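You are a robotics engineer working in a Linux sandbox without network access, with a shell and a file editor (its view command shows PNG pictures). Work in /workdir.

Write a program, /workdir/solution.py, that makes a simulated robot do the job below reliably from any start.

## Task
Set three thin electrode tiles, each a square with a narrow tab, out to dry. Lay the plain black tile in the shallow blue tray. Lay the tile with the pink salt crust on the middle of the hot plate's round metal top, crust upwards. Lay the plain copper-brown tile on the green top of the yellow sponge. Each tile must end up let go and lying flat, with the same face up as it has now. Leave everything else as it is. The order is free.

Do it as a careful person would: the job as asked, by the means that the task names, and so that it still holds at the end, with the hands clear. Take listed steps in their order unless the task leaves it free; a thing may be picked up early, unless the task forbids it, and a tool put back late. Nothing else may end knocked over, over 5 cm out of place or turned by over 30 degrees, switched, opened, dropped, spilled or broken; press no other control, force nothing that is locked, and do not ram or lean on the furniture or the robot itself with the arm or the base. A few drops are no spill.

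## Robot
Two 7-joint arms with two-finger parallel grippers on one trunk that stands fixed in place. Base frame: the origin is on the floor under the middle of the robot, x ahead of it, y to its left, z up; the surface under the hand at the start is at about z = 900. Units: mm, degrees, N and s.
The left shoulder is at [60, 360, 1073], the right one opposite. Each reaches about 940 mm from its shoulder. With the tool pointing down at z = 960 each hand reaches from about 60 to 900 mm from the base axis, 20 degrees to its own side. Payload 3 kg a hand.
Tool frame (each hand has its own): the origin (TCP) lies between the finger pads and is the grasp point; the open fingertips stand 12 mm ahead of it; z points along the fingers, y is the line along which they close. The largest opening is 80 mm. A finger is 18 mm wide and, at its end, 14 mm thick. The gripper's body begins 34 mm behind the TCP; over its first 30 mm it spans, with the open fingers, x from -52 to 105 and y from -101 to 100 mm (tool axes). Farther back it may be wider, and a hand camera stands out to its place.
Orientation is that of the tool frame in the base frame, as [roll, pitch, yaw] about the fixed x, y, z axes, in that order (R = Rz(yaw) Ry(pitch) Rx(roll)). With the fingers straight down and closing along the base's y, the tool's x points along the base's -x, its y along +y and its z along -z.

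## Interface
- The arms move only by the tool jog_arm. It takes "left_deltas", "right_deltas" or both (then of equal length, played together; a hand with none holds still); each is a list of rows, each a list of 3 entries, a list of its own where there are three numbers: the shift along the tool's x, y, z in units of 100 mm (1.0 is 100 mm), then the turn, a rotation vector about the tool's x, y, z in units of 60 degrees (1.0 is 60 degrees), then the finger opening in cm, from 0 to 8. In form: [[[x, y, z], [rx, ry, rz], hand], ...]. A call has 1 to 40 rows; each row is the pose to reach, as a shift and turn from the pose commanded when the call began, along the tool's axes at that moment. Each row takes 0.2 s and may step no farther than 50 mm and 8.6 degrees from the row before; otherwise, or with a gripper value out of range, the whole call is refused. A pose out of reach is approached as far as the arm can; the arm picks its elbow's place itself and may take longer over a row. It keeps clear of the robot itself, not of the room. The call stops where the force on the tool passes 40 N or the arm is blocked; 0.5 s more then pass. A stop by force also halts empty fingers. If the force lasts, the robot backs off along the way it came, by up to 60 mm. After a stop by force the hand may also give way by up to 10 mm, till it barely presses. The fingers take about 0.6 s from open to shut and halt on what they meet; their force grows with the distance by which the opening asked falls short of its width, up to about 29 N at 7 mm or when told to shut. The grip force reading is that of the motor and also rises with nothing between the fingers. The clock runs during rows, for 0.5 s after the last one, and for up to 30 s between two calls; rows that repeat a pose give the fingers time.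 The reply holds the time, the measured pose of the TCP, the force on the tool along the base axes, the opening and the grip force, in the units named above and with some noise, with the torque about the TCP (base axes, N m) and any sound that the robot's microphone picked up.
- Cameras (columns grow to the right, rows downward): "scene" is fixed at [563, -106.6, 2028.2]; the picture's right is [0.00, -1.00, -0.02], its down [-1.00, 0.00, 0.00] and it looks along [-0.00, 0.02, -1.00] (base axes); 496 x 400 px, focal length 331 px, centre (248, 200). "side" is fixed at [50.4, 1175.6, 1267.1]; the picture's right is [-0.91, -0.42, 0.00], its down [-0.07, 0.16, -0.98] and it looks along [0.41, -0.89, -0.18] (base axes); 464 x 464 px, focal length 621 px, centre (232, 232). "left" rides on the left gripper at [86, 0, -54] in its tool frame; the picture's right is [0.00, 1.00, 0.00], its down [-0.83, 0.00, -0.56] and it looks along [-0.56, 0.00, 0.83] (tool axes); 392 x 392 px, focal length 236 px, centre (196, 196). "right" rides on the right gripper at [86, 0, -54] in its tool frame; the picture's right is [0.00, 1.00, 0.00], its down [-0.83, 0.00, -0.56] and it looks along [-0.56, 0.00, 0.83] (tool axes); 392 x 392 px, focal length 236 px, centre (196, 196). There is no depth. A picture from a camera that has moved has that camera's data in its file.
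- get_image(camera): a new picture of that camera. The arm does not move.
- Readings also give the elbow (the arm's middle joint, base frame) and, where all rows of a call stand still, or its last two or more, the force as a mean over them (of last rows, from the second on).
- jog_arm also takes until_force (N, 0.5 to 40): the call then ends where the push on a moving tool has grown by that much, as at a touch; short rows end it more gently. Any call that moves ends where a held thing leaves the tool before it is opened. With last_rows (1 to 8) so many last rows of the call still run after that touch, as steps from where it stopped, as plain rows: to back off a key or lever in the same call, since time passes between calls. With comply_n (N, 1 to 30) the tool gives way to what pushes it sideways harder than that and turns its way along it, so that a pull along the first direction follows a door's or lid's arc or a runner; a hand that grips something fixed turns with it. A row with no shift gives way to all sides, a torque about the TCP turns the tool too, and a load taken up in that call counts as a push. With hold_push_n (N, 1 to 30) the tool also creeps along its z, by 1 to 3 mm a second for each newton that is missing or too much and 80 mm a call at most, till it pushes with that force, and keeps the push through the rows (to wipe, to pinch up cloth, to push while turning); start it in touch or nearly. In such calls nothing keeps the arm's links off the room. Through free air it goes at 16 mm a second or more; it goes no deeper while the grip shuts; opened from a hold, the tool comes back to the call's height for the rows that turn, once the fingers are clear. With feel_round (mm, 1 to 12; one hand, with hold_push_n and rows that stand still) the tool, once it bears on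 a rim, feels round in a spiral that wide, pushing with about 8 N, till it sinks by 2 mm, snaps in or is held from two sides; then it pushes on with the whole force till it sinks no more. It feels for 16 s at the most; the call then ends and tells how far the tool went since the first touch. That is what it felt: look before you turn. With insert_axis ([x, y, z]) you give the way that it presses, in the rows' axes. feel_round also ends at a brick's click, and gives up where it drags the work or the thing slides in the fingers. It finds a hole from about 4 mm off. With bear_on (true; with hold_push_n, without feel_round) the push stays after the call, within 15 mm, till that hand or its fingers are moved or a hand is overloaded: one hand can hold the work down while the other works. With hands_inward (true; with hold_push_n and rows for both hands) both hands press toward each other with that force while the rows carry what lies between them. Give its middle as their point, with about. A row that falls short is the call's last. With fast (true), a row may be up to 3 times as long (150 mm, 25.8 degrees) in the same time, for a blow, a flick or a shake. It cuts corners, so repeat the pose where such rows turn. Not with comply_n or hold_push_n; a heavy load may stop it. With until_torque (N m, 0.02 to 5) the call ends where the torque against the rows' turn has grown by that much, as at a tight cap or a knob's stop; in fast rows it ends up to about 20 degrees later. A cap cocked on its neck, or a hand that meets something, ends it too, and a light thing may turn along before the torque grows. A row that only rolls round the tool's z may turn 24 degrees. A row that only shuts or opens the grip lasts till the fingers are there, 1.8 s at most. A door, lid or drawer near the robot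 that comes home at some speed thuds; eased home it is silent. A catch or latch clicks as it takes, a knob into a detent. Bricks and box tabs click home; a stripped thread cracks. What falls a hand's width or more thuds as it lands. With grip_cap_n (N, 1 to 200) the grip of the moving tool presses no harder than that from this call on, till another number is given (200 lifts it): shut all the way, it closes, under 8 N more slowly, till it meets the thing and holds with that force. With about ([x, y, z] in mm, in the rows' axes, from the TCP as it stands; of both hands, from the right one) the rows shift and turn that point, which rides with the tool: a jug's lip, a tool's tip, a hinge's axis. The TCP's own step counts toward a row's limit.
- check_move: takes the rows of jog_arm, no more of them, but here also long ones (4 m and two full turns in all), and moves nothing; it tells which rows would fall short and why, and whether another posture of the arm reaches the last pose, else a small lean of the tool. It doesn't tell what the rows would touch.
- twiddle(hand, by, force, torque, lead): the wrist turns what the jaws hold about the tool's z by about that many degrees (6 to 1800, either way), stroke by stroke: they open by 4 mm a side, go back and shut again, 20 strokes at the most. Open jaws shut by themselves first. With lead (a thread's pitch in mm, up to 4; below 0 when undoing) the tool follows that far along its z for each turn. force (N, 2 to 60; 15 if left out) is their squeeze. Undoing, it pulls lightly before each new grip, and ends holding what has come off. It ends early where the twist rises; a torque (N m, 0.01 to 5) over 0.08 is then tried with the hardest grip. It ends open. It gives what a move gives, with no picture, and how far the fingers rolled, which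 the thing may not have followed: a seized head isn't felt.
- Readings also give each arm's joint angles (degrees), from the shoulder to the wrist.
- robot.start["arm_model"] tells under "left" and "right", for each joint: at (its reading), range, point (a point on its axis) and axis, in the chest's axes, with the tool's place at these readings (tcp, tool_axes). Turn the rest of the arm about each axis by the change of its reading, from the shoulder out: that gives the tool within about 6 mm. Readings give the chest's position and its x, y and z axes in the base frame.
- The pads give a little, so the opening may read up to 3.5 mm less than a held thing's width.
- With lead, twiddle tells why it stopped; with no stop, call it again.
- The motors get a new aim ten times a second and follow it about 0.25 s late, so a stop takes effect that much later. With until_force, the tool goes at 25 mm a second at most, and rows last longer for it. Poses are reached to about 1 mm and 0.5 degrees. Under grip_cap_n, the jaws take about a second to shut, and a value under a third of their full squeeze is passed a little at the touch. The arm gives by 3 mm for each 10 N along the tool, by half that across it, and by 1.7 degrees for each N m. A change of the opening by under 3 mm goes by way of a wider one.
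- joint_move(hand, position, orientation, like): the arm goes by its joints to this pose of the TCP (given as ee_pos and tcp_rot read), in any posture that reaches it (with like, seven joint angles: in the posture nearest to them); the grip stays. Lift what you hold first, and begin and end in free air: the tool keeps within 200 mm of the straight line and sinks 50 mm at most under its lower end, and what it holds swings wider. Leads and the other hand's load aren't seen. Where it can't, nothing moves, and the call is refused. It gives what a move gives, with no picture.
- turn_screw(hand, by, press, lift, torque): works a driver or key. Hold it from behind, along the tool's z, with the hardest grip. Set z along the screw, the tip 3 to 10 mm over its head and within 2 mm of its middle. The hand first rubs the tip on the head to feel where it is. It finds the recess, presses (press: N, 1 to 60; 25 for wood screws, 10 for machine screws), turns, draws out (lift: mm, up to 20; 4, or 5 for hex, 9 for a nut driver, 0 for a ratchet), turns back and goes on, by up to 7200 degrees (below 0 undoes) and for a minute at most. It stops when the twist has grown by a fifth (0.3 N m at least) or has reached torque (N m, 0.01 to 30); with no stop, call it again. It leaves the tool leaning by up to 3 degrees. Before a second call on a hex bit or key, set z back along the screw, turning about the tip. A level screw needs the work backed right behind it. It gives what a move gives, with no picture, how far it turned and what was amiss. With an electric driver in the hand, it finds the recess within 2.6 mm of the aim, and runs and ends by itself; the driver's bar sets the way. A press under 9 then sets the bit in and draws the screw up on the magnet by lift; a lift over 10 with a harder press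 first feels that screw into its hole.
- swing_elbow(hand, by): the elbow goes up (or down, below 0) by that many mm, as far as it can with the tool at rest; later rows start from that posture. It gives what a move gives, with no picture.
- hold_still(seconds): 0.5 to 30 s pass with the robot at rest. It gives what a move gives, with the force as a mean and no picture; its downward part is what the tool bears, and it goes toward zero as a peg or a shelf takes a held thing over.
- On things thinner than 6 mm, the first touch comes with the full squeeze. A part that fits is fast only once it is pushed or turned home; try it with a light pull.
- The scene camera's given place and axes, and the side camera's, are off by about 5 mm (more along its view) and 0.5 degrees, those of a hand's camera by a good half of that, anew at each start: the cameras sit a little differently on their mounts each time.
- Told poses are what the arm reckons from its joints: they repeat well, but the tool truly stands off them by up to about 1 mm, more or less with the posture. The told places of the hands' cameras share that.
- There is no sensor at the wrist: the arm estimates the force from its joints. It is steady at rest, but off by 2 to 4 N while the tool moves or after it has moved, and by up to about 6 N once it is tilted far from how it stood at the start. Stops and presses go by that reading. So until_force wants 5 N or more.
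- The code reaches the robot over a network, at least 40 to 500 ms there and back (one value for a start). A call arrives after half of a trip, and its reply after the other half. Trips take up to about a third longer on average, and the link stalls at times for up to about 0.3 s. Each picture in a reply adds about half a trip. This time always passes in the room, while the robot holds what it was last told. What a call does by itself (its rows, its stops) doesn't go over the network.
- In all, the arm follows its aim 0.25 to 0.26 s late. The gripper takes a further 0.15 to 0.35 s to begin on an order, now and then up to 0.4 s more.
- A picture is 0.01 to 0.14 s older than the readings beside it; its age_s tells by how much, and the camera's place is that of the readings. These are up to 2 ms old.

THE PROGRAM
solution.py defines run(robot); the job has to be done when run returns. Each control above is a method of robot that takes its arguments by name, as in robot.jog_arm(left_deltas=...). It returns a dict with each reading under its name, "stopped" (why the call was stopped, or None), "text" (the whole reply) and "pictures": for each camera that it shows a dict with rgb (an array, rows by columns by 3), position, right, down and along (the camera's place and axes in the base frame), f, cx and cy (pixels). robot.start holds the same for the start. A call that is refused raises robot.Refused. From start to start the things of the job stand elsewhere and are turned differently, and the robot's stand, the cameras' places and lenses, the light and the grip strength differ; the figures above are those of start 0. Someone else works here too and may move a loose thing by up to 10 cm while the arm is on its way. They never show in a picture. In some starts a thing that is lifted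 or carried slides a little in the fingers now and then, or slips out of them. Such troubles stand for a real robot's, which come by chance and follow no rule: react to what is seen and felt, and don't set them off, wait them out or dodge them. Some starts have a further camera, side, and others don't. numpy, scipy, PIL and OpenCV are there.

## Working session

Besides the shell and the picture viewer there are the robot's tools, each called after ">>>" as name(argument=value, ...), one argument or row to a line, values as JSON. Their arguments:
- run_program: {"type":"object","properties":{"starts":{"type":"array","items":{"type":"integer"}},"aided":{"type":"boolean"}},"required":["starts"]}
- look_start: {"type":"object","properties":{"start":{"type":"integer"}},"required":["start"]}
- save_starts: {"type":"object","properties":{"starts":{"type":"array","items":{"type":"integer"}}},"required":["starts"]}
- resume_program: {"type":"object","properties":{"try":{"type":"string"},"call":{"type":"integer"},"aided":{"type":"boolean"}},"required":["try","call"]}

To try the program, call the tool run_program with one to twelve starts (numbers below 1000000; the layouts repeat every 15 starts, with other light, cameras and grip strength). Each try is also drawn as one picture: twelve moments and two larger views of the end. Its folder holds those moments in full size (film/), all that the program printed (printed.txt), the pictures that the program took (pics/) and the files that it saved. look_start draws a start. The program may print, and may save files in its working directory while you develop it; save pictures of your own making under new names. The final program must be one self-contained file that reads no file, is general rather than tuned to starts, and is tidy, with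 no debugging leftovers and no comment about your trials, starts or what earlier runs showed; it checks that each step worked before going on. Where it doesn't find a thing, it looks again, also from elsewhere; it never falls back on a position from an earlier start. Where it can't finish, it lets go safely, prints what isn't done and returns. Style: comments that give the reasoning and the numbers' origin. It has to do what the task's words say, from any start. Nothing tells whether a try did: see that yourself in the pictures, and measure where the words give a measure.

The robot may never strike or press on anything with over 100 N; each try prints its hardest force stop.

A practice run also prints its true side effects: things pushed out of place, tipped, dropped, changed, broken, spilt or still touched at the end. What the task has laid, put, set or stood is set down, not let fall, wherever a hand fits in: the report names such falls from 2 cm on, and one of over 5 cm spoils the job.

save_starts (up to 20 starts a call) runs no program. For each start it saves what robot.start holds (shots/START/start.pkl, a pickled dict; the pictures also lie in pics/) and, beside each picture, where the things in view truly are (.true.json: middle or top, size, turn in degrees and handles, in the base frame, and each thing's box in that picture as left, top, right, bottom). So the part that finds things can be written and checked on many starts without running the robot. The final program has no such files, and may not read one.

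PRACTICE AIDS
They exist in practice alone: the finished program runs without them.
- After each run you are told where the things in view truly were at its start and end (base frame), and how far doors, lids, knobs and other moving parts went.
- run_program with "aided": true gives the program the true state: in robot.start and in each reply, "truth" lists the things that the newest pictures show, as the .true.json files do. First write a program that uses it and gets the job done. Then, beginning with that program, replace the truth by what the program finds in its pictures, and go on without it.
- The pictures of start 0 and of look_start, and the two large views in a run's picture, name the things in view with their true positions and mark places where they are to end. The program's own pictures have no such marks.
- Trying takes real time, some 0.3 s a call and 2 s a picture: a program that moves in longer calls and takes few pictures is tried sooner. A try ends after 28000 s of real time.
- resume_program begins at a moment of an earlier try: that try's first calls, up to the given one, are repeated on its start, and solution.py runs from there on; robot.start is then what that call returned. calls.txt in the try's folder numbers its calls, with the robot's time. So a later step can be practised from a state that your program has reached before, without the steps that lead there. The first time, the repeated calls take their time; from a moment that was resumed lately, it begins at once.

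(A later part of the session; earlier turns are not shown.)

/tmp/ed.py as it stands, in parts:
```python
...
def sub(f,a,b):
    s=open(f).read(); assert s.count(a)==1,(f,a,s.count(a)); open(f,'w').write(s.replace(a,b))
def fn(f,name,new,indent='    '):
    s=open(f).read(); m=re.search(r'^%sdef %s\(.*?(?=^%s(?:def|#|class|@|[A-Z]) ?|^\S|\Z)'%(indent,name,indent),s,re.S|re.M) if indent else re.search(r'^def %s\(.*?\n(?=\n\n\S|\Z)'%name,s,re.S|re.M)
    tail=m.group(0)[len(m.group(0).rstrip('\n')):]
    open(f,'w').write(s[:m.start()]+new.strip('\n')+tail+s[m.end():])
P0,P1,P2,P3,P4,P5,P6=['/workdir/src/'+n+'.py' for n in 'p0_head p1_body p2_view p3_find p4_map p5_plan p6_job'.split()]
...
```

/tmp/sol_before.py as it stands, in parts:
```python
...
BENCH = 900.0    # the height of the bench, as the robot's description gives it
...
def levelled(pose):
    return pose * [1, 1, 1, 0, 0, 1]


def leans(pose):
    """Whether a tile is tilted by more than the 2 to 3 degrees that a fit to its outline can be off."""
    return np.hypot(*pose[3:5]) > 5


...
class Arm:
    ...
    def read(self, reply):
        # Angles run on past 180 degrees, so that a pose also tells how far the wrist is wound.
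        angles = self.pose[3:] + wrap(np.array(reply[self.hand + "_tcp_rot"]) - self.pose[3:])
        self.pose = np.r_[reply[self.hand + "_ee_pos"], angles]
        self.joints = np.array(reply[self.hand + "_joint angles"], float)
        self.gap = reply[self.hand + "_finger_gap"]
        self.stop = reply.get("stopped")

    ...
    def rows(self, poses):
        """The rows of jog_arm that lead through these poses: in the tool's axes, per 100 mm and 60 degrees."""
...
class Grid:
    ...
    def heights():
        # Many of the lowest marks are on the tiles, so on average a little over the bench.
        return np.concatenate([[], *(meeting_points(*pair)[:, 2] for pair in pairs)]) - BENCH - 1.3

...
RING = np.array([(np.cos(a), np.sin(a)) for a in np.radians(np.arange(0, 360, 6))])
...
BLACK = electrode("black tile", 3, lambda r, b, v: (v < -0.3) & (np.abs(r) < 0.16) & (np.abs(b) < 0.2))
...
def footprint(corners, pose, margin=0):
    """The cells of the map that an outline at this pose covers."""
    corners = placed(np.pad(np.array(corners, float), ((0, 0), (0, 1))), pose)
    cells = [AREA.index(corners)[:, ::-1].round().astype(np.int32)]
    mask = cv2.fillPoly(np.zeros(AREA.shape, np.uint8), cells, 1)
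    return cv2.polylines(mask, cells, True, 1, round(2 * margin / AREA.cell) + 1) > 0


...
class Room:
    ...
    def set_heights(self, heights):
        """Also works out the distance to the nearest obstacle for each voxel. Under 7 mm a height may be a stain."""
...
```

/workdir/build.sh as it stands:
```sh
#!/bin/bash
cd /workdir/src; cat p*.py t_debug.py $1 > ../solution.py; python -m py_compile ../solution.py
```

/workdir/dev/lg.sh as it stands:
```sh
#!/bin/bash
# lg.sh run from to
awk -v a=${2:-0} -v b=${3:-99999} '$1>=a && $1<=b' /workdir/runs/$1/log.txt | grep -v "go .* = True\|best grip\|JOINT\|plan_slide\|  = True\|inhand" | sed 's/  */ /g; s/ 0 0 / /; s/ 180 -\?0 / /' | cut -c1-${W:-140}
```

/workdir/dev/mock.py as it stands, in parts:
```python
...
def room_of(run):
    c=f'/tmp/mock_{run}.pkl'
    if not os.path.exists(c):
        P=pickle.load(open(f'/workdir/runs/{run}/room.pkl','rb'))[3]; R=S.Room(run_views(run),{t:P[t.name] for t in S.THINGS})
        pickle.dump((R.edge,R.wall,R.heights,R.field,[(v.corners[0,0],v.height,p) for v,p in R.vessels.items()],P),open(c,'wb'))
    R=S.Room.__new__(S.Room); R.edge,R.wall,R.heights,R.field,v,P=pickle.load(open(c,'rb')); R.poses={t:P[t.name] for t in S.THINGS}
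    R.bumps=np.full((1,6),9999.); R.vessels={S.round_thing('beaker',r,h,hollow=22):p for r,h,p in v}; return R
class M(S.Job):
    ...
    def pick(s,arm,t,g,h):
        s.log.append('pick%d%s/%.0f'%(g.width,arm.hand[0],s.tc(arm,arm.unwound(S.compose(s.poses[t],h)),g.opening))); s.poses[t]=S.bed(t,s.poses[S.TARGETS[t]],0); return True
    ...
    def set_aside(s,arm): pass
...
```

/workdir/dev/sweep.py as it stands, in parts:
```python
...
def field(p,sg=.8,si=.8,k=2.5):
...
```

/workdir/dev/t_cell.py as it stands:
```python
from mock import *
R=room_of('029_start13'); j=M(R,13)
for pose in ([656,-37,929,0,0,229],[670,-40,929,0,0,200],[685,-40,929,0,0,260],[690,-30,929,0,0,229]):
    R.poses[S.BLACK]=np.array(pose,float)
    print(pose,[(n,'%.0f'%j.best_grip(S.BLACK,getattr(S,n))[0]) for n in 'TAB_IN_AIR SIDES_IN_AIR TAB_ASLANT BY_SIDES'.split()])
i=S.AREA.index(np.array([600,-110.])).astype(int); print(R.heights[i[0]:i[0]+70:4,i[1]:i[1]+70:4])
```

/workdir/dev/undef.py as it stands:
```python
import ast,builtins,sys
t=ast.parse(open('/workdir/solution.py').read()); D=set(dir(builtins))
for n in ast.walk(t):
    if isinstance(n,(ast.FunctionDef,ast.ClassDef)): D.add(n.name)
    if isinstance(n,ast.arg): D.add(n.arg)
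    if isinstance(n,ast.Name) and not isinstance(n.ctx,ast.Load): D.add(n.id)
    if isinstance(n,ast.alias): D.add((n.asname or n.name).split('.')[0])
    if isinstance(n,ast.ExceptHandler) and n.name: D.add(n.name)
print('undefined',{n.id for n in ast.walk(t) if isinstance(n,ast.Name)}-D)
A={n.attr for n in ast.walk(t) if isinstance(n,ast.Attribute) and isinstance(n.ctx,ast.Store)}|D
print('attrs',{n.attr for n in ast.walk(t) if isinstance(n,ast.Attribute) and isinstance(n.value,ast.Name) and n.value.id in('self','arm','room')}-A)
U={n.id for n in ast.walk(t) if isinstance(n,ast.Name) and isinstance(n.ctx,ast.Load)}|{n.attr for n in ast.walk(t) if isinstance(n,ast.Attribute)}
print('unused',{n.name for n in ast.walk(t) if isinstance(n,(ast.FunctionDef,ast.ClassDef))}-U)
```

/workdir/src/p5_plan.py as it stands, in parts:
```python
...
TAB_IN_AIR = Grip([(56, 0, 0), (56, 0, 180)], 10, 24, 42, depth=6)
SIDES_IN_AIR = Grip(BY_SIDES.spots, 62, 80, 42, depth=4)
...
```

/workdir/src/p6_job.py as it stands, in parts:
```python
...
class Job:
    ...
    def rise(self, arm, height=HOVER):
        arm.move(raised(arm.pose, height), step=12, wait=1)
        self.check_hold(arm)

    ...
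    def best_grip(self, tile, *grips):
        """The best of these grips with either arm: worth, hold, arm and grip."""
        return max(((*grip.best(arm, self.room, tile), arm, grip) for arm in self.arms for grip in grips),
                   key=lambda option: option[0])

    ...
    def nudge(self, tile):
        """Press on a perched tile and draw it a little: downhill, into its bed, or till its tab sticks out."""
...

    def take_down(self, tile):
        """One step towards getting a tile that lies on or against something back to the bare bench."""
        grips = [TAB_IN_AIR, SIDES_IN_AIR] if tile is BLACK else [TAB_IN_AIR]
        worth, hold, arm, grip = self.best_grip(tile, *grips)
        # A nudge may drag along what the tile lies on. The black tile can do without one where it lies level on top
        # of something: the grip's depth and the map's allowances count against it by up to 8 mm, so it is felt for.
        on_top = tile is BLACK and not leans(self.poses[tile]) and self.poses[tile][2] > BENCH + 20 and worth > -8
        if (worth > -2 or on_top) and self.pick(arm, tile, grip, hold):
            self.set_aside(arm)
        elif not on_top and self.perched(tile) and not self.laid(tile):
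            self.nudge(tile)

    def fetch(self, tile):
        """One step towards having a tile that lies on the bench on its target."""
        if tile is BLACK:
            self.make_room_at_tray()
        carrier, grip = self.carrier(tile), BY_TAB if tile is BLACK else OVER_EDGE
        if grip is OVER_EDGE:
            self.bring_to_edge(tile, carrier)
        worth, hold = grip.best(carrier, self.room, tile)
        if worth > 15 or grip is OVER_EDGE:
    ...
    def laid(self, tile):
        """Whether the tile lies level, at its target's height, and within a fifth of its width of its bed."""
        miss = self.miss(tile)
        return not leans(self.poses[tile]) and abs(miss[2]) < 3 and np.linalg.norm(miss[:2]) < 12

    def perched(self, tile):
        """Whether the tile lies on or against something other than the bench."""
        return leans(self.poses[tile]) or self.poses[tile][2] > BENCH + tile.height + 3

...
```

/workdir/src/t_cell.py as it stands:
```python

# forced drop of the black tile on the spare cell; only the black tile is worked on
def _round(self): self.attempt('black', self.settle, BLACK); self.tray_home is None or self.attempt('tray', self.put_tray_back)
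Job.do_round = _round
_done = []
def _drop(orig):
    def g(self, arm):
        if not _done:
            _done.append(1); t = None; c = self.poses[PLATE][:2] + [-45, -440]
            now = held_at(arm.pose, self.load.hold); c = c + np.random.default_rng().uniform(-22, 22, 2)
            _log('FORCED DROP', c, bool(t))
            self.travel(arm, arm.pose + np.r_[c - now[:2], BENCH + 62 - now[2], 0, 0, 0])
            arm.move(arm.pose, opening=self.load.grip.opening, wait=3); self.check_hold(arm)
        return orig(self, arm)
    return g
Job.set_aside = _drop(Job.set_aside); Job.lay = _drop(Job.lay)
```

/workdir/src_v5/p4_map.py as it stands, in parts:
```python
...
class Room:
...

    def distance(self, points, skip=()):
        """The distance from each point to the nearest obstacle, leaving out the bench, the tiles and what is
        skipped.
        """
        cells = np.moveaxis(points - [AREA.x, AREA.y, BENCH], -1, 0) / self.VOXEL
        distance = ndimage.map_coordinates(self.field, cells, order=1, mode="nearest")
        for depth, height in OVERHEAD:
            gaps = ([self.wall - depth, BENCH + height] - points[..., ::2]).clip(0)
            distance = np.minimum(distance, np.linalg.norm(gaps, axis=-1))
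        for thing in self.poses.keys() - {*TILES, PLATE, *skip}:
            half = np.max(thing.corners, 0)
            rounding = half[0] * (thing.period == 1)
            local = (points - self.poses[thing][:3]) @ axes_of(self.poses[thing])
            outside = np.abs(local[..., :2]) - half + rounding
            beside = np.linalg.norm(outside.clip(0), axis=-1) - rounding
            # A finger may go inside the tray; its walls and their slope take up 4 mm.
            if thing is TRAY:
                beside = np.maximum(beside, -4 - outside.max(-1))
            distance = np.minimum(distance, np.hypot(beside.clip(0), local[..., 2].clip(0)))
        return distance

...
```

View /workdir/runs/030_start7/film.png

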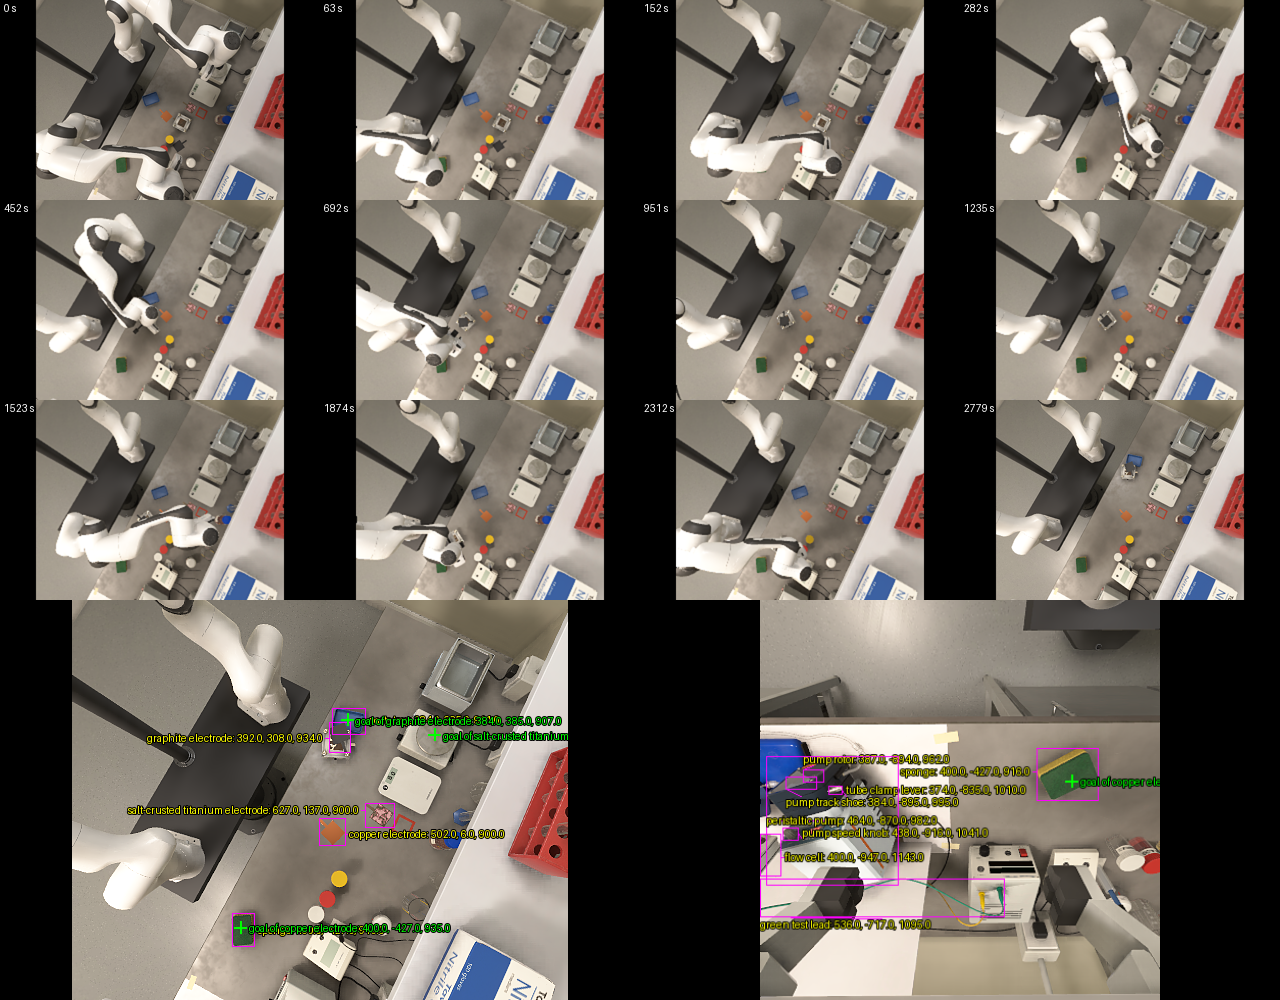

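```bash
cd /workdir; cat > /tmp/e4.py <<'E'
exec(open('/tmp/ed.py').read())
fn(P6,'take_down','''
    def take_down(self, tile):
        """One step towards getting a tile that lies on or against something back to the bare bench."""
        pose, room = self.poses[tile], self.room
        grips = [TAB_IN_AIR, SIDES_IN_AIR] if tile is BLACK else [TAB_IN_AIR]
        worth, hold, arm, grip = self.best_grip(tile, *grips)
        # A nudge may drag along what the tile lies on. The black tile can do without one where it lies level on top
        # of something: the grip's depth and the map's allowances count against it by up to 8 mm, so it is felt for.
        on_top = tile is BLACK and not leans(pose) and pose[2] > BENCH + 20 and worth > -8
        if (worth > -2 or on_top) and self.pick(arm, tile, grip, hold):
            # What it lay on may have shifted, and may have parts that stand up round it: keep well over all that.
            self.rise(arm, 25)
            self.room = room.with_mound(pose)
            try:
                self.set_aside(arm)
            finally:
                self.room = room
        elif not on_top and self.perched(tile) and not self.laid(tile):
            self.nudge(tile)
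''')
sub(P4,'''    def distance(self, points, skip=()):''','''    def with_mound(self, pose):
        """The room with an obstacle that reaches 20 mm over a tile at this pose and well past its tab."""
        room = copy(self)
        room.set_heights(np.maximum(self.heights, footprint(85 * RING, levelled(pose)) * (pose[2] - BENCH + 20)))
        return room

    def distance(self, points, skip=()):''')
E
python /tmp/e4.py; grep -n "^RING\|^def levelled" -A2 src/p*.py; ./build.sh t_cell.py; python dev/undef.py
cat > dev/t_mound.py <<'E'
from mock import *
R=room_of('029_start13'); t=time.time(); Q=R.with_mound(np.array([656,-37,929,0,-9,229.])); print(time.time()-t, Q.heights.dtype, Q.field.dtype, R.field.dtype, Q.distance(np.array([[656,-37,970.],[590,-37,970]])), R.distance(np.array([[656,-37,970.],[590,-37,970]])))
E
cd dev; python t_mound.py
```

```text
src/p0_head.py:84:def levelled(pose):
src/p0_head.py-85-    return pose * [1, 1, 1, 0, 0, 1]
src/p0_head.py-86-
--
src/p3_find.py:44:RING = np.array([(np.cos(a), np.sin(a)) for a in np.radians(np.arange(0, 360, 6))])
src/p3_find.py-45-# The sizes are measured on the things. The colour bounds are wide ones round what each shows under different lights;
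src/p3_find.py-46-# it is the outline that tells a thing from others of its colour. Bare copper also mirrors the lamps, and then is
undefined set()
attrs set()
unused {'__getattr__'}
1.3546361923217773 float64 float32 float32 [22. 22.] [26. 26.]
```

>>> run_program(
  starts=[7,13,10,12,2],
  aided=true,
)

```text
start 7: the program ran to its end; ended at 2728 s after 1342 calls; force stops 0; side effects: none; picture: runs/031_start7/film.png
truly, at the start (base frame, mm): graphite electrode middle [697.0, -127.0, 901.0], turned 152.0 degrees; parts tray middle [366.0, 57.0, 911.0], turned 47.0 degrees; salt-crusted titanium electrode middle [627.0, 137.0, 900.0], turned -98.0 degrees; hot plate top [680.0, 450.0, 980.0], turned -90.0 degrees; copper electrode middle [502.0, 6.0, 900.0], turned -108.0 degrees; sponge middle [400.0, -427.0, 916.0]; meter probe middle [685.0, -274.0, 985.0], turned -90.0 degrees; white screw cap middle [590.0, -258.0, 971.0], turned -90.0 degrees; red screw cap middle [600.0, -200.0, 971.0], turned -90.0 degrees; yellow screw cap middle [605.0, -125.0, 971.0], turned -90.0 degrees; sample jar middle [590.0, -258.0, 937.0], turned -90.0 degrees; red buffer jar middle [600.0, -200.0, 937.0], turned -90.0 degrees; meter power key middle [645.0, -325.0, 934.0], slid to -0.0 (shut 0.0, open 2.0); acidity meter middle [685.0, -330.0, 940.0], turned -90.0 degrees; heat knob middle [576.0, 410.0, 932.0], turned to 0.0 degrees (shut 0.0, open 270.0); calibration key middle [645.0, -375.0, 934.0], slid to -0.0 (shut 0.0, open 2.0)
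truly, at the end (base frame, mm): graphite electrode middle [667.0, 53.0, 927.0], turned 153.0 degrees; parts tray middle [366.0, 57.0, 911.0], turned 47.0 degrees; salt-crusted titanium electrode middle [550.0, 145.0, 900.0], turned -102.0 degrees; hot plate top [680.0, 450.0, 980.0], turned -90.0 degrees; copper electrode middle [502.0, 6.0, 900.0], turned -108.0 degrees; sponge middle [400.0, -427.0, 916.0]; green test lead middle [536.0, -717.0, 1095.0]; tube clamp lever middle [374.0, -835.0, 1010.0], turned to -0.0 degrees (shut 0.0, open 70.0); flow cell middle [400.0, -947.0, 1143.0], turned -90.0 degrees; pump track shoe middle [384.0, -895.0, 995.0], slid to -0.0 (shut 0.0, open 6.0); pump speed knob middle [438.0, -916.0, 1041.0], turned to 135.0 degrees (shut 0.0, open 270.0); pump rotor middle [387.0, -894.0, 962.0], turned to 0.0 degrees (shut 0.0, open 360.0); peristaltic pump middle [464.0, -870.0, 982.0], turned -73.0 degrees
truly, parts that move: meter power key slides from 0 (shut) to 2 (open) mm: -0 at the start, -0 to -0 on the way, -0 at the end; heat knob turns from 0 (shut) to 270 (open) degrees: 0 at the start, 0 to 0 on the way, 0 at the end; calibration key slides from 0 (shut) to 2 (open) mm: -0 at the start, -0 to -0 on the way, -0 at the end; bench scale tare button slides from 0 (shut) to 2 (open) mm: -0 at the start, -0 to -0 on the way, -0 at the end; bath time knob turns from 0 (shut) to 270 (open) degrees: 0 at the start, 0 to 0 on the way, 0 at the end; bath start key slides from 0 (shut) to 2 (open) mm: -0 at the start, -0 to -0 on the way, -0 at the end; supply power switch turns from -12 (shut) to 12 (open) degrees: -12 at the start, -12 to -12 on the way, -12 at the end; counter zero key slides from 0 (shut) to 2 (open) mm: -0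 at the start, -0 to -0 on the way, -0 at the end
Not done: black; it took too many attempts.

start 13: the program ran to its end; ended at 533 s after 264 calls; force stops 0; side effects: none; picture: runs/031_start13/film.png
truly, at the start (base frame, mm): graphite electrode middle [796.0, -10.0, 901.0], turned -14.0 degrees; parts tray middle [496.0, 54.0, 911.0], turned -167.0 degrees; salt-crusted titanium electrode middle [627.0, 87.0, 900.0], turned -98.0 degrees; hot plate top [680.0, 400.0, 980.0], turned -90.0 degrees; copper electrode middle [517.0, -200.0, 900.0], turned -157.0 degrees; sponge middle [523.0, -425.0, 916.0]; yellow screw cap middle [605.0, -175.0, 971.0], turned -90.0 degrees; red screw cap middle [600.0, -250.0, 971.0], turned -90.0 degrees; white screw cap middle [590.0, -308.0, 971.0], turned -90.0 degrees; bench scale tare button middle [611.0, 176.0, 919.0], slid to -0.0 (shut 0.0, open 2.0); yellow buffer jar middle [605.0, -175.0, 937.0], turned -90.0 degrees; red buffer jar middle [600.0, -250.0, 937.0], turned -90.0 degrees; heat knob middle [576.0, 360.0, 932.0], turned to 0.0 degrees (shut 0.0, open 270.0); thumb nut middle [595.0, -80.0, 933.0], turned -90.0 degrees; sample jar middle [590.0, -308.0, 937.0], turned -90.0 degrees; bench scale middle [685.0, 225.0, 909.0], turned -90.0 degrees
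truly, at the end (base frame, mm): graphite electrode middle [495.0, 53.0, 905.0], turned -77.0 degrees; parts tray middle [496.0, 54.0, 911.0], turned -167.0 degrees; salt-crusted titanium electrode middle [627.0, 87.0, 900.0], turned -98.0 degrees; hot plate top [680.0, 400.0, 980.0], turned -90.0 degrees; copper electrode middle [517.0, -200.0, 900.0], turned -157.0 degrees; sponge middle [523.0, -425.0, 916.0]; green test lead middle [536.0, -767.0, 1095.0]; tube clamp lever middle [374.0, -885.0, 1010.0], turned to -0.0 degrees (shut 0.0, open 70.0); flow cell middle [400.0, -997.0, 1143.0], turned -90.0 degrees; pump speed knob middle [438.0, -966.0, 1041.0], turned to 135.0 degrees (shut 0.0, open 270.0); green banana plug middle [627.0, -602.0, 1025.0], turned -90.0 degrees
truly, parts that move: bench scale tare button slides from 0 (shut) to 2 (open) mm: -0 at the start, -0 to -0 on the way, -0 at the end; heat knob turns from 0 (shut) to 270 (open) degrees: 0 at the start, 0 to 0 on the way, 0 at the end; bath time knob turns from 0 (shut) to 270 (open) degrees: 0 at the start, 0 to 0 on the way, 0 at the end; bath start key slides from 0 (shut) to 2 (open) mm: -0 at the start, -0 to -0 on the way, -0 at the end; current knob turns from 0 (shut) to 270 (open) degrees: 0 at the start, 0 to 0 on the way, 0 at the end; calibration key slides from 0 (shut) to 2 (open) mm: -0 at the start, -0 to -0 on the way, -0 at the end; meter power key slides from 0 (shut) to 2 (open) mm: -0 at the start, -0 to -0 on the way, -0 at the end; supply power switch turns from -12 (shut) to 12 (open) degrees: -12 at the start, -12 to -12 on the way, -12 at the end

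start 10: the program ran to its end; ended at 2024 s after 933 calls; force stops 0; side effects: none; picture: runs/031_start10/film.png
truly, at the start (base frame, mm): graphite electrode middle [762.0, 54.0, 901.0], turned -78.0 degrees; parts tray middle [365.0, 344.0, 911.0], turned -81.0 degrees; salt-crusted titanium electrode middle [627.0, 137.0, 900.0], turned -98.0 degrees; hot plate top [680.0, 450.0, 980.0], turned -90.0 degrees; copper electrode middle [362.0, 123.0, 900.0], turned 98.0 degrees; sponge middle [359.0, -310.0, 916.0]; yellow screw cap middle [605.0, -125.0, 971.0], turned -90.0 degrees; heat knob middle [576.0, 410.0, 932.0], turned to 0.0 degrees (shut 0.0, open 270.0); red screw cap middle [600.0, -200.0, 971.0], turned -90.0 degrees; meter probe middle [685.0, -274.0, 985.0], turned -90.0 degrees; yellow buffer jar middle [605.0, -125.0, 937.0], turned -90.0 degrees; white screw cap middle [590.0, -258.0, 971.0], turned -90.0 degrees; thumb nut middle [675.0, -30.0, 933.0], turned -90.0 degrees; hot plate middle [673.0, 450.0, 940.0], turned -90.0 degrees; red buffer jar middle [600.0, -200.0, 937.0], turned -90.0 degrees; bench scale tare button middle [611.0, 226.0, 919.0], slid to -0.0 (shut 0.0, open 2.0)
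truly, at the end (base frame, mm): graphite electrode middle [366.0, 294.0, 905.0], turned 10.0 degrees; parts tray middle [367.0, 293.0, 911.0], turned -80.0 degrees; salt-crusted titanium electrode middle [627.0, 137.0, 900.0], turned -98.0 degrees; hot plate top [680.0, 450.0, 980.0], turned -90.0 degrees; copper electrode middle [362.0, 123.0, 900.0], turned 98.0 degrees; sponge middle [359.0, -310.0, 916.0]; green crocodile clip middle [438.0, -904.0, 1187.0], turned -90.0 degrees; green test lead middle [536.0, -717.0, 1095.0]; tube clamp lever middle [374.0, -835.0, 1010.0], turned to -0.0 degrees (shut 0.0, open 70.0); flow cell middle [400.0, -947.0, 1143.0], turned -90.0 degrees; pump track shoe middle [384.0, -895.0, 995.0], slid to -0.0 (shut 0.0, open 6.0); pump speed knob middle [438.0, -916.0, 1041.0], turned to 135.0 degrees (shut 0.0, open 270.0); pump rotor middle [387.0, -894.0, 962.0], turned to 0.0 degrees (shut 0.0, open 360.0); peristaltic pump middle [464.0, -870.0, 982.0], turned -73.0 degrees; yellow test lead middle [589.0, -877.0, 1087.0]
truly, parts that move: heat knob turns from 0 (shut) to 270 (open) degrees: 0 at the start, 0 to 0 on the way, 0 at the end; bench scale tare button slides from 0 (shut) to 2 (open) mm: -0 at the start, -0 to -0 on the way, -0 at the end; bath time knob turns from 0 (shut) to 270 (open) degrees: 0 at the start, 0 to 0 on the way, 0 at the end; bath start key slides from 0 (shut) to 2 (open) mm: -0 at the start, -0 to -0 on the way, -0 at the end; current knob turns from 0 (shut) to 270 (open) degrees: 0 at the start, 0 to 0 on the way, 0 at the end; meter power key slides from 0 (shut) to 2 (open) mm: -0 at the start, -0 to -0 on the way, -0 at the end; supply power switch turns from -12 (shut) to 12 (open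) degrees: -12 at the start, -12 to -12 on the way, -12 at the end; output key slides from 0 (shut) to 2 (open) mm: -0 at the start, -0 to -0 on the way, -0 at the end

start 12: the program ran to its end; ended at 983 s after 430 calls; force stops 0; side effects: none; picture: runs/031_start12/film.png
truly, at the start (base frame, mm): graphite electrode middle [784.0, -60.0, 901.0], turned 122.0 degrees; parts tray middle [501.0, 183.0, 911.0], turned 109.0 degrees; salt-crusted titanium electrode middle [627.0, 38.0, 900.0], turned -98.0 degrees; hot plate top [680.0, 350.0, 980.0], turned -90.0 degrees; copper electrode middle [485.0, -281.0, 900.0], turned 150.0 degrees; sponge middle [352.0, -363.0, 916.0]; yellow screw cap middle [605.0, -225.0, 971.0], turned -90.0 degrees; red screw cap middle [600.0, -300.0, 971.0], turned -90.0 degrees; meter probe middle [685.0, -374.0, 985.0], turned -90.0 degrees; white screw cap middle [590.0, -358.0, 971.0], turned -90.0 degrees; heat knob middle [576.0, 310.0, 932.0], turned to 0.0 degrees (shut 0.0, open 270.0); yellow buffer jar middle [605.0, -225.0, 937.0], turned -90.0 degrees; hot plate middle [673.0, 350.0, 940.0], turned -90.0 degrees; red buffer jar middle [600.0, -300.0, 937.0], turned -90.0 degrees; bench scale middle [685.0, 175.0, 909.0], turned -90.0 degrees; bench scale tare button middle [611.0, 126.0, 919.0], slid to -0.0 (shut 0.0, open 2.0)
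truly, at the end (base frame, mm): graphite electrode middle [502.0, 184.0, 905.0], turned -160.0 degrees; parts tray middle [501.0, 183.0, 911.0], turned 109.0 degrees; salt-crusted titanium electrode middle [627.0, 38.0, 900.0], turned -98.0 degrees; hot plate top [680.0, 350.0, 980.0], turned -90.0 degrees; copper electrode middle [485.0, -281.0, 900.0], turned 150.0 degrees; sponge middle [352.0, -363.0, 916.0]; green test lead middle [536.0, -817.0, 1095.0]; green crocodile clip middle [438.0, -1004.0, 1187.0], turned -90.0 degrees; tube clamp lever middle [374.0, -935.0, 1010.0], turned to -0.0 degrees (shut 0.0, open 70.0); green banana plug middle [627.0, -652.0, 1025.0], turned -90.0 degrees
truly, parts that move: heat knob turns from 0 (shut) to 270 (open) degrees: 0 at the start, 0 to 0 on the way, 0 at the end; bench scale tare button slides from 0 (shut) to 2 (open) mm: -0 at the start, -0 to -0 on the way, -0 at the end; bath time knob turns from 0 (shut) to 270 (open) degrees: 0 at the start, 0 to 0 on the way, 0 at the end; top bench drawers bench drawer slides from 0 (shut) to 475 (open) mm: 0 at the start, 0 to 0 on the way, 0 at the end; bath start key slides from 0 (shut) to 2 (open) mm: -0 at the start, -0 to -0 on the way, -0 at the end; calibration key slides from 0 (shut) to 2 (open) mm: -0 at the start, -0 to -0 on the way, -0 at the end; meter power key slides from 0 (shut) to 2 (open) mm: -0 at the start, -0 to -0 on the way, -0 at the end; current knob turns from 0 (shut) to 270 (open) degrees: 0 at the start, 0 to 0 on the way, 0 at the end

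start 2: the program ran to its end; ended at 1426 s after 658 calls; force stops 4, the hardest at 60 N; side effects: spare cell was pushed out of place; picture: runs/031_start2/film.png
truly, at the start (base frame, mm): graphite electrode middle [772.0, 45.0, 901.0], turned 92.0 degrees; parts tray middle [434.0, 264.0, 911.0], turned -116.0 degrees; salt-crusted titanium electrode middle [627.0, 137.0, 900.0], turned -98.0 degrees; hot plate top [680.0, 450.0, 980.0], turned -90.0 degrees; copper electrode middle [415.0, -92.0, 900.0], turned -23.0 degrees; sponge middle [409.0, -379.0, 916.0]; yellow screw cap middle [605.0, -125.0, 971.0], turned -90.0 degrees; red screw cap middle [600.0, -200.0, 971.0], turned -90.0 degrees; white screw cap middle [590.0, -258.0, 971.0], turned -90.0 degrees; yellow buffer jar middle [605.0, -125.0, 937.0], turned -90.0 degrees; red buffer jar middle [600.0, -200.0, 937.0], turned -90.0 degrees; heat knob middle [576.0, 410.0, 932.0], turned to 0.0 degrees (shut 0.0, open 270.0); meter probe middle [685.0, -274.0, 985.0], turned -90.0 degrees; thumb nut middle [595.0, -30.0, 933.0], turned -90.0 degrees; sample jar middle [590.0, -258.0, 937.0], turned -90.0 degrees; hot plate middle [673.0, 450.0, 940.0], turned -90.0 degrees
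truly, at the end (base frame, mm): graphite electrode middle [433.0, 263.0, 905.0], turned 154.0 degrees; parts tray middle [433.0, 263.0, 911.0], turned -116.0 degrees; salt-crusted titanium electrode middle [626.0, 147.0, 900.0], turned -110.0 degrees; hot plate top [680.0, 450.0, 980.0], turned -90.0 degrees; copper electrode middle [418.0, -95.0, 900.0], turned -19.0 degrees; sponge middle [409.0, -379.0, 916.0]; green test lead middle [536.0, -717.0, 1095.0]; tube clamp lever middle [374.0, -835.0, 1010.0], turned to -0.0 degrees (shut 0.0, open 70.0); flow cell middle [400.0, -947.0, 1143.0], turned -90.0 degrees; pump track shoe middle [384.0, -895.0, 995.0], slid to -0.0 (shut 0.0, open 6.0); pump speed knob middle [438.0, -916.0, 1041.0], turned to 135.0 degrees (shut 0.0, open 270.0); pump rotor middle [387.0, -894.0, 962.0], turned to 0.0 degrees (shut 0.0, open 360.0); peristaltic pump middle [464.0, -870.0, 982.0], turned -73.0 degrees
truly, parts that move: heat knob turns from 0 (shut) to 270 (open) degrees: 0 at the start, 0 to 0 on the way, 0 at the end; bench scale tare button slides from 0 (shut) to 2 (open) mm: -0 at the start, -0 to -0 on the way, -0 at the end; bath time knob turns from 0 (shut) to 270 (open) degrees: 0 at the start, 0 to 0 on the way, 0 at the end; bath start key slides from 0 (shut) to 2 (open) mm: -0 at the start, -0 to -0 on the way, -0 at the end; current knob turns from 0 (shut) to 270 (open) degrees: 0 at the start, 0 to 0 on the way, 0 at the end; calibration key slides from 0 (shut) to 2 (open) mm: -0 at the start, -0 to -0 on the way, -0 at the end; meter power key slides from 0 (shut) to 2 (open) mm: -0 at the start, -0 to -0 on the way, -0 at the end; supply power switch turns from -12 (shut) to 12 (open) degrees: -12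 at the start, -12 to -12 on the way, -12 at the end
```

```bash
cd /workdir; for s in 7 10 2 12; do echo == $s; W=100 dev/lg.sh 031_start$s | sed -n '/FORCED/,$p' | grep "FORCED\|nudge\|lower\|set_aside\|STOP\|room\|pick\|slide\|go " | sed 's/ black//; s/the held thing left.*/left/' | awk '/pick/{p=$3" "$4; next} {print $0, p; p=""}' | head -34; done
```

```text
== 7
 219 FORCED DROP [617.3 -0.8] False 
 294 nudge 
 309 lower l [628 3 948 93] 8 = 2.79 touch 
 430 lower r [665 56 930 62] 0 = 22.53 touch r grip10/6
 499 lower r [665 56 930 243] 0 = 22.53 touch r grip10/6
 566 lower l [665 56 930 62] 0 = 22.23 touch l grip10/6
 620 lower l [665 56 932 180 -13 63] 0 = 22.10 touch l grip10/6
 642 nudge 
 655 lower l [644 15 939 185] 8 = 1.03 touch 
 687 lower l [673 72 932 180 -14 243] 0 = 20.79 touch l grip10/6
 739 lower l [673 72 932 180 14 63] 0 = 21.08 touch l grip10/6
 847 lower r [673 72 932 180 13 63] 0 = 21.07 touch r grip10/6
 904 lower l [675 75 933 180 -42 243] 0 = 20.99 touch l grip10/6
 944 lower r [674 72 932 180 13 243] 0 = 22.23 touch r grip10/6
1070 lower r [674 72 932 180 -13 63] 0 = 22.34 touch r grip10/6
1138 lower l [675 74 933 180 38 63] 0 = 21.73 touch l grip10/6
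1200 lower l [674 72 931 180 -6 62] 0 = 22.19 touch l grip10/6
1258 lower l [673 71 933 180 -26 63] 0 = 21.89 touch l grip10/6
1312 lower r [670 69 933 180 -32 62] 0 = 22.08 touch r grip10/6
1367 lower l [674 72 930 180 -1 243] 0 = 21.92 touch l grip10/6
1418 lower l [655 37 935 180 20 62] 0 = 19.70 touch l grip62/4
1440 lower l [656 37 935 180 -20 243] 0 = 19.79 touch l grip62/4
1453 let_go  
1571 room 304 1060 ['[908 18 974 0]27'] 
1676 room 304 1060 ['[931 486 990 0]27', '[909 20 974 0 0 0]28'] 
1731 lower r [662 14 933 180 6 332] 0 = 20.16 touch r grip62/4
1795 lower r [664 12 933 180 -3 152] 0 = 19.80 touch r grip62/4
1836 lower l [664 14 933 180 -3 333] 0 = 20.09 touch l grip62/4
1848 nudge 
1862 lower l [653 31 939 38] 8 = 1.13 touch 
1898 lower l [641 47 932 333] 0 = 19.83 touch l grip62/4
1937 lower r [640 47 932 333] 0 = 20.53 touch r grip62/4
1987 lower l [643 46 932 153] 0 = 19.73 touch l grip62/4
2015 lower l [685 89 932 180 18 243] 0 = 22.07 touch l grip10/6
== 10
 276 FORCED DROP [631.8 27.7] False 
 349 nudge 
 365 lower l [635 17 946 113] 8 = 3.49 touch 
 390 nudge 
 432 lower r [629 0 940 309] 8 = 0.44 touch 
 484 lower l [563 -18 934 180 -42 376] 0 = 15.50 touch l grip10/6
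 528 lower r [561 -19 934 180 42 196] 0 = 12.80 touch r grip10/6
 595 lower r [563 -19 934 180 -42 376] 0 = 13.90 touch r grip10/6
 648 lower l [566 -17 934 180 26 196] 0 = 17.60 touch l grip10/6
 694 lower r [606 -7 935 180 11 376] 0 = 18.75 touch r grip62/4
 762 lower r [566 -18 934 180 -26 376] 0 = 17.12 touch r grip10/6
 812 lower l [566 -16 934 180 -26 376] 0 = 17.71 touch l grip10/6
 834 lower l [605 -5 935 180 11 376] 0 = 19.45 touch l grip62/4
 876 lower r [606 -6 935 180 -11 196] 0 = 18.85 touch r grip62/4
 938 lower r [607 -6 936 180 25 376] 0 = 18.94 touch r grip62/4
1004 lower r [607 -6 936 180 -25 196] 0 = 19.05 touch r grip62/4
1049 lower l [606 -5 936 180 25 376] 0 = 19.64 touch l grip62/4
1079 lower l [606 -5 935 180 8 196] 0 = 20.19 touch l grip62/4
1104 lower l [606 -5 934 180 -7 376] 0 = 19.62 touch l grip62/4
1150 lower r [606 -6 935 180 -7 376] 0 = 18.98 touch r grip62/4
1186 nudge 
1204 lower l [611 -4 940 69] 8 = 1.14 touch 
1242 lower l [547 -22 933 180 -12 375] 0 = 19.62 touch l grip10/6
1254 let_go  
1384 room 304 1062 ['[937 488 986 0]22', '[908 20 974 0 0 0]28', '[880 499 999 0 0 0]28'] 
1476 room 304 1062 ['[932 487 990 0]26', '[908 20 974 0 0 0]28'] 
1531 lower r [549 -23 932 180 -2 195] 0 = 21.42 touch r grip10/6
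1600 lower r [548 -24 932 180 2 375] 0 = 21.32 touch r grip10/6
1666 lower r [603 -8 935 180 -11 195] 0 = 4.25 touch r grip62/4
1674 set_aside r 
1685 lower r [479 210 914 180 -11 193] = -0.20 None 
1744 lower r [429 199 912 192] 4 = 0.50 touch r grip10/0
1758 lower r [371 310 917 279] = 16.38 touch 
1760 set_aside r 
== 2
 285 FORCED DROP [645.8 10.2] False 
 346 nudge 
 368 lower l [645 -3 945 102] 8 = 2.17 touch 
 409 lower l [702 -11 932 180 -9 5] 0 = 0.26 None l grip10/6
 466 lower r [710 -11 931 184] 0 = 0.50 None r grip10/6
 475 set_aside r 
 488 lower r [530 101 913 179 0 181] = 17.78 touch 
 539 lower l [530 99 931 181] 0 = -0.07 None l grip10/6
 547 set_aside l 
 560 lower l [430 -202 913 222] = 24.38 touch 
 633 lower l [374 -227 934 312] 0 = 3.86 touch l grip62/4
 642 set_aside l 
 651 go l [404 87 928 35] = False q4 147 
 653 STOP stopped in row 2 (left hand): the force on the tool passed its limit at 60 N (the readings 
 653 go l [404 87 928 35] = False q4 147 
 658 STOP stopped in row 3 (left hand): the force on the tool passed its limit at 46 N (the readings 
 658 go l [409 86 928 35] = False q4 146 
 663 STOP stopped in row 3 (left hand): the force on the tool passed its limit at 47 N (the readings 
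 663 go l [411 86 928 35] = False q4 146 
 668 STOP stopped in row 3 (left hand): the force on the tool passed its limit at 47 N (the readings 
 668 go l [412 86 928 36] = False q4 146 
 673 lower l [414 84 913 180 -1 36] = 32.67 touch 
 712 lower l [400 133 931 121] 0 = 21.28 touch l grip10/6
 763 lower r [399 137 931 301] 0 = 22.28 touch r grip10/6
 814 lower l [428 85 933 121] 0 = 19.38 touch l grip62/4
 842 lower l [444 95 933 391] 0 = 19.28 touch l grip62/4
 894 lower r [410 78 933 391] 0 = 4.78 touch r grip62/4
 902 set_aside r 
 914 lower r [451 -225 913 392] = 26.07 touch 
 962 lower l [461 -202 934 303] 0 = 17.95 touch l grip62/4
1018 lower r [453 -223 934 212] 0 = 4.15 touch r grip62/4
1028 set_aside r 
1036 STOP stopped in row 20 (right hand): left 
1124 lower l [374 83 921 168 -15 343] 0 = 19.33 touch l grip62/4
== 12
 261 FORCED DROP [617.5 -96.8] False 
 323 nudge 
 366 lower l [618 -90 947 -37] 8 = 3.86 touch 
 433 lower r [615 -63 935 180 -15 106] 0 = 18.30 touch r grip62/4
 463 lower r [615 -63 935 180 15 286] 0 = 19.80 touch r grip62/4
 522 lower l [615 -62 935 180 15 106] 0 = 18.10 touch l grip62/4
 576 lower r [615 -63 935 180 -15 286] 0 = 18.30 touch r grip62/4
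 625 lower l [615 -63 936 180 -30 106] 0 = 19.38 touch l grip62/4
 681 lower r [616 -64 936 180 30 286] 0 = 19.49 touch r grip62/4
 723 lower r [615 -62 936 180 -30 286] 0 = 18.50 touch r grip62/4
 772 lower l [615 -61 936 180 30 106] 0 = 4.50 touch l grip62/4
 781 set_aside l 
 793 lower l [472 44 916 180 30 147] = -0.48 None 
 848 lower r [508 21 912 146] 4 = 1.00 touch r grip62/0
 855 set_aside r 
 862 lower r [495 12 913 151] = -0.02 None 
 910 lower l [503 69 912 61] 4 = 0.40 touch l grip10/0
 925 lower l [490 217 917 110] = -0.10 None 
```

```bash
cd /workdir; python - <<'E'
import glob,re,os
n=0;rows=[]
for d in sorted(glob.glob('runs/0*')):
    f=d+'/log.txt'
    if not os.path.exists(f): continue
    L=open(f).read().split('\n')
    if any('FORCED' in l for l in L) or not any(' lay ' in l for l in L): continue
    n+=1; last='';t0=0;out=[]
    for i,l in enumerate(L):
        m=re.match(r'\s*(\d+)\s+pick \w (\w+) (\S+)',l)
        if m: last=m.group(2)+' '+m.group(3)
        m=re.match(r'\s*(\d+)\s+(set_aside|lay) ',l)
        if m: t0=int(m.group(1)); kind=m.group(2)
        if 'left the tool' in l or 'the held thing left' in l:
            out.append('%s %s+%ds'%(last,kind if t0 else '',int(l.split()[0])-t0))
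    if out: rows.append((d[5:],out))
print(n)
for r in rows: print(*r)
E
```

```text
39
014_start17 ['salt grip10/6 set_aside+136s']
014_start23 ['salt grip10/6 lay+2s']
015_start24 ['black grip62/0 set_aside+4s']
018_start14 ['copper grip10/6 set_aside+82s', 'copper grip10/6 set_aside+90s', 'black grip62/0 set_aside+4s', 'black grip62/0 set_aside+82s', 'black grip62/0 set_aside+130s', 'black grip62/0 set_aside+3s']
020_start31 ['black grip10/0 lay+7s']
020_start36 ['salt grip10/6 lay+4s']
020_start44 ['copper grip10/6 lay+3s', 'salt grip10/6 lay+4s']
024_start8 ['black grip10/0 set_aside+61s']
027_start61 ['black grip62/0 lay+331s']
029_start13 ['black grip62/0 set_aside+5s', 'black grip10/6 set_aside+110s']
```

```bash
cd /workdir; ls runs/031_start2/pics | wc -l; grep -n "find black\|find_askew" runs/031_start2/log.txt | sed -n 12,22p | cut -c1-110; grep -n "inhand" runs/031_start2/log.txt | head
```

```text
302
90: 460    find black 1 #68 0.93 0.97 [654 -15 928 0 0 4] err 0.9 -0.1 0.3 z927.0
102: 519      find black 3 #71 0.23  NONE
103: 519      find_askew black [395 19] [555 179] None = (1.0396882,[474 98 928 -0 0 1]) err 0.7 -1.6 -0.3 z92
111: 532    find black 1 #72 1.07 0.97 [474 98 928 0 0 1] err 0.2 -1.9 -0.2 z927.0
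124: 600      find black 3 #75 0.31 0.42 NONE
125: 600      find_askew black [307 -320] [467 -160] None = (1.0756779,[386 -240 929 0 -0 42]) err 0.1 -0.7 -0
134: 624    find black 1 #76 1.00 0.93 [387 -241 929 0 0 42] err 0.6 -2.1 -0.4 z927.0
153: 696      find black 3 #79 0.22  NONE
154: 696      find_askew black [350 14] [510 174] None = (1.0217887,[428 86 928 -0 -0 121]) err -0.4 -1.6 -0.1
162: 704    find black 1 #80 0.57 0.85 [429 85 928 0 0 121] err 0.1 -2.4 0.0 z927.0
168: 735     find black 3 #83 0.58 0.92 [428 85 928 0 0 121] err -0.3 -1.8 -0.1 z927.0
329:1240    inhand err 1.1 1.4 0.8 z933.0 exp z936.4 tilt 4 gap 8.7
357:1320    inhand err 1.0 -1.4 0.6 z931.0 exp z936.1 tilt 7 gap 8.7
```

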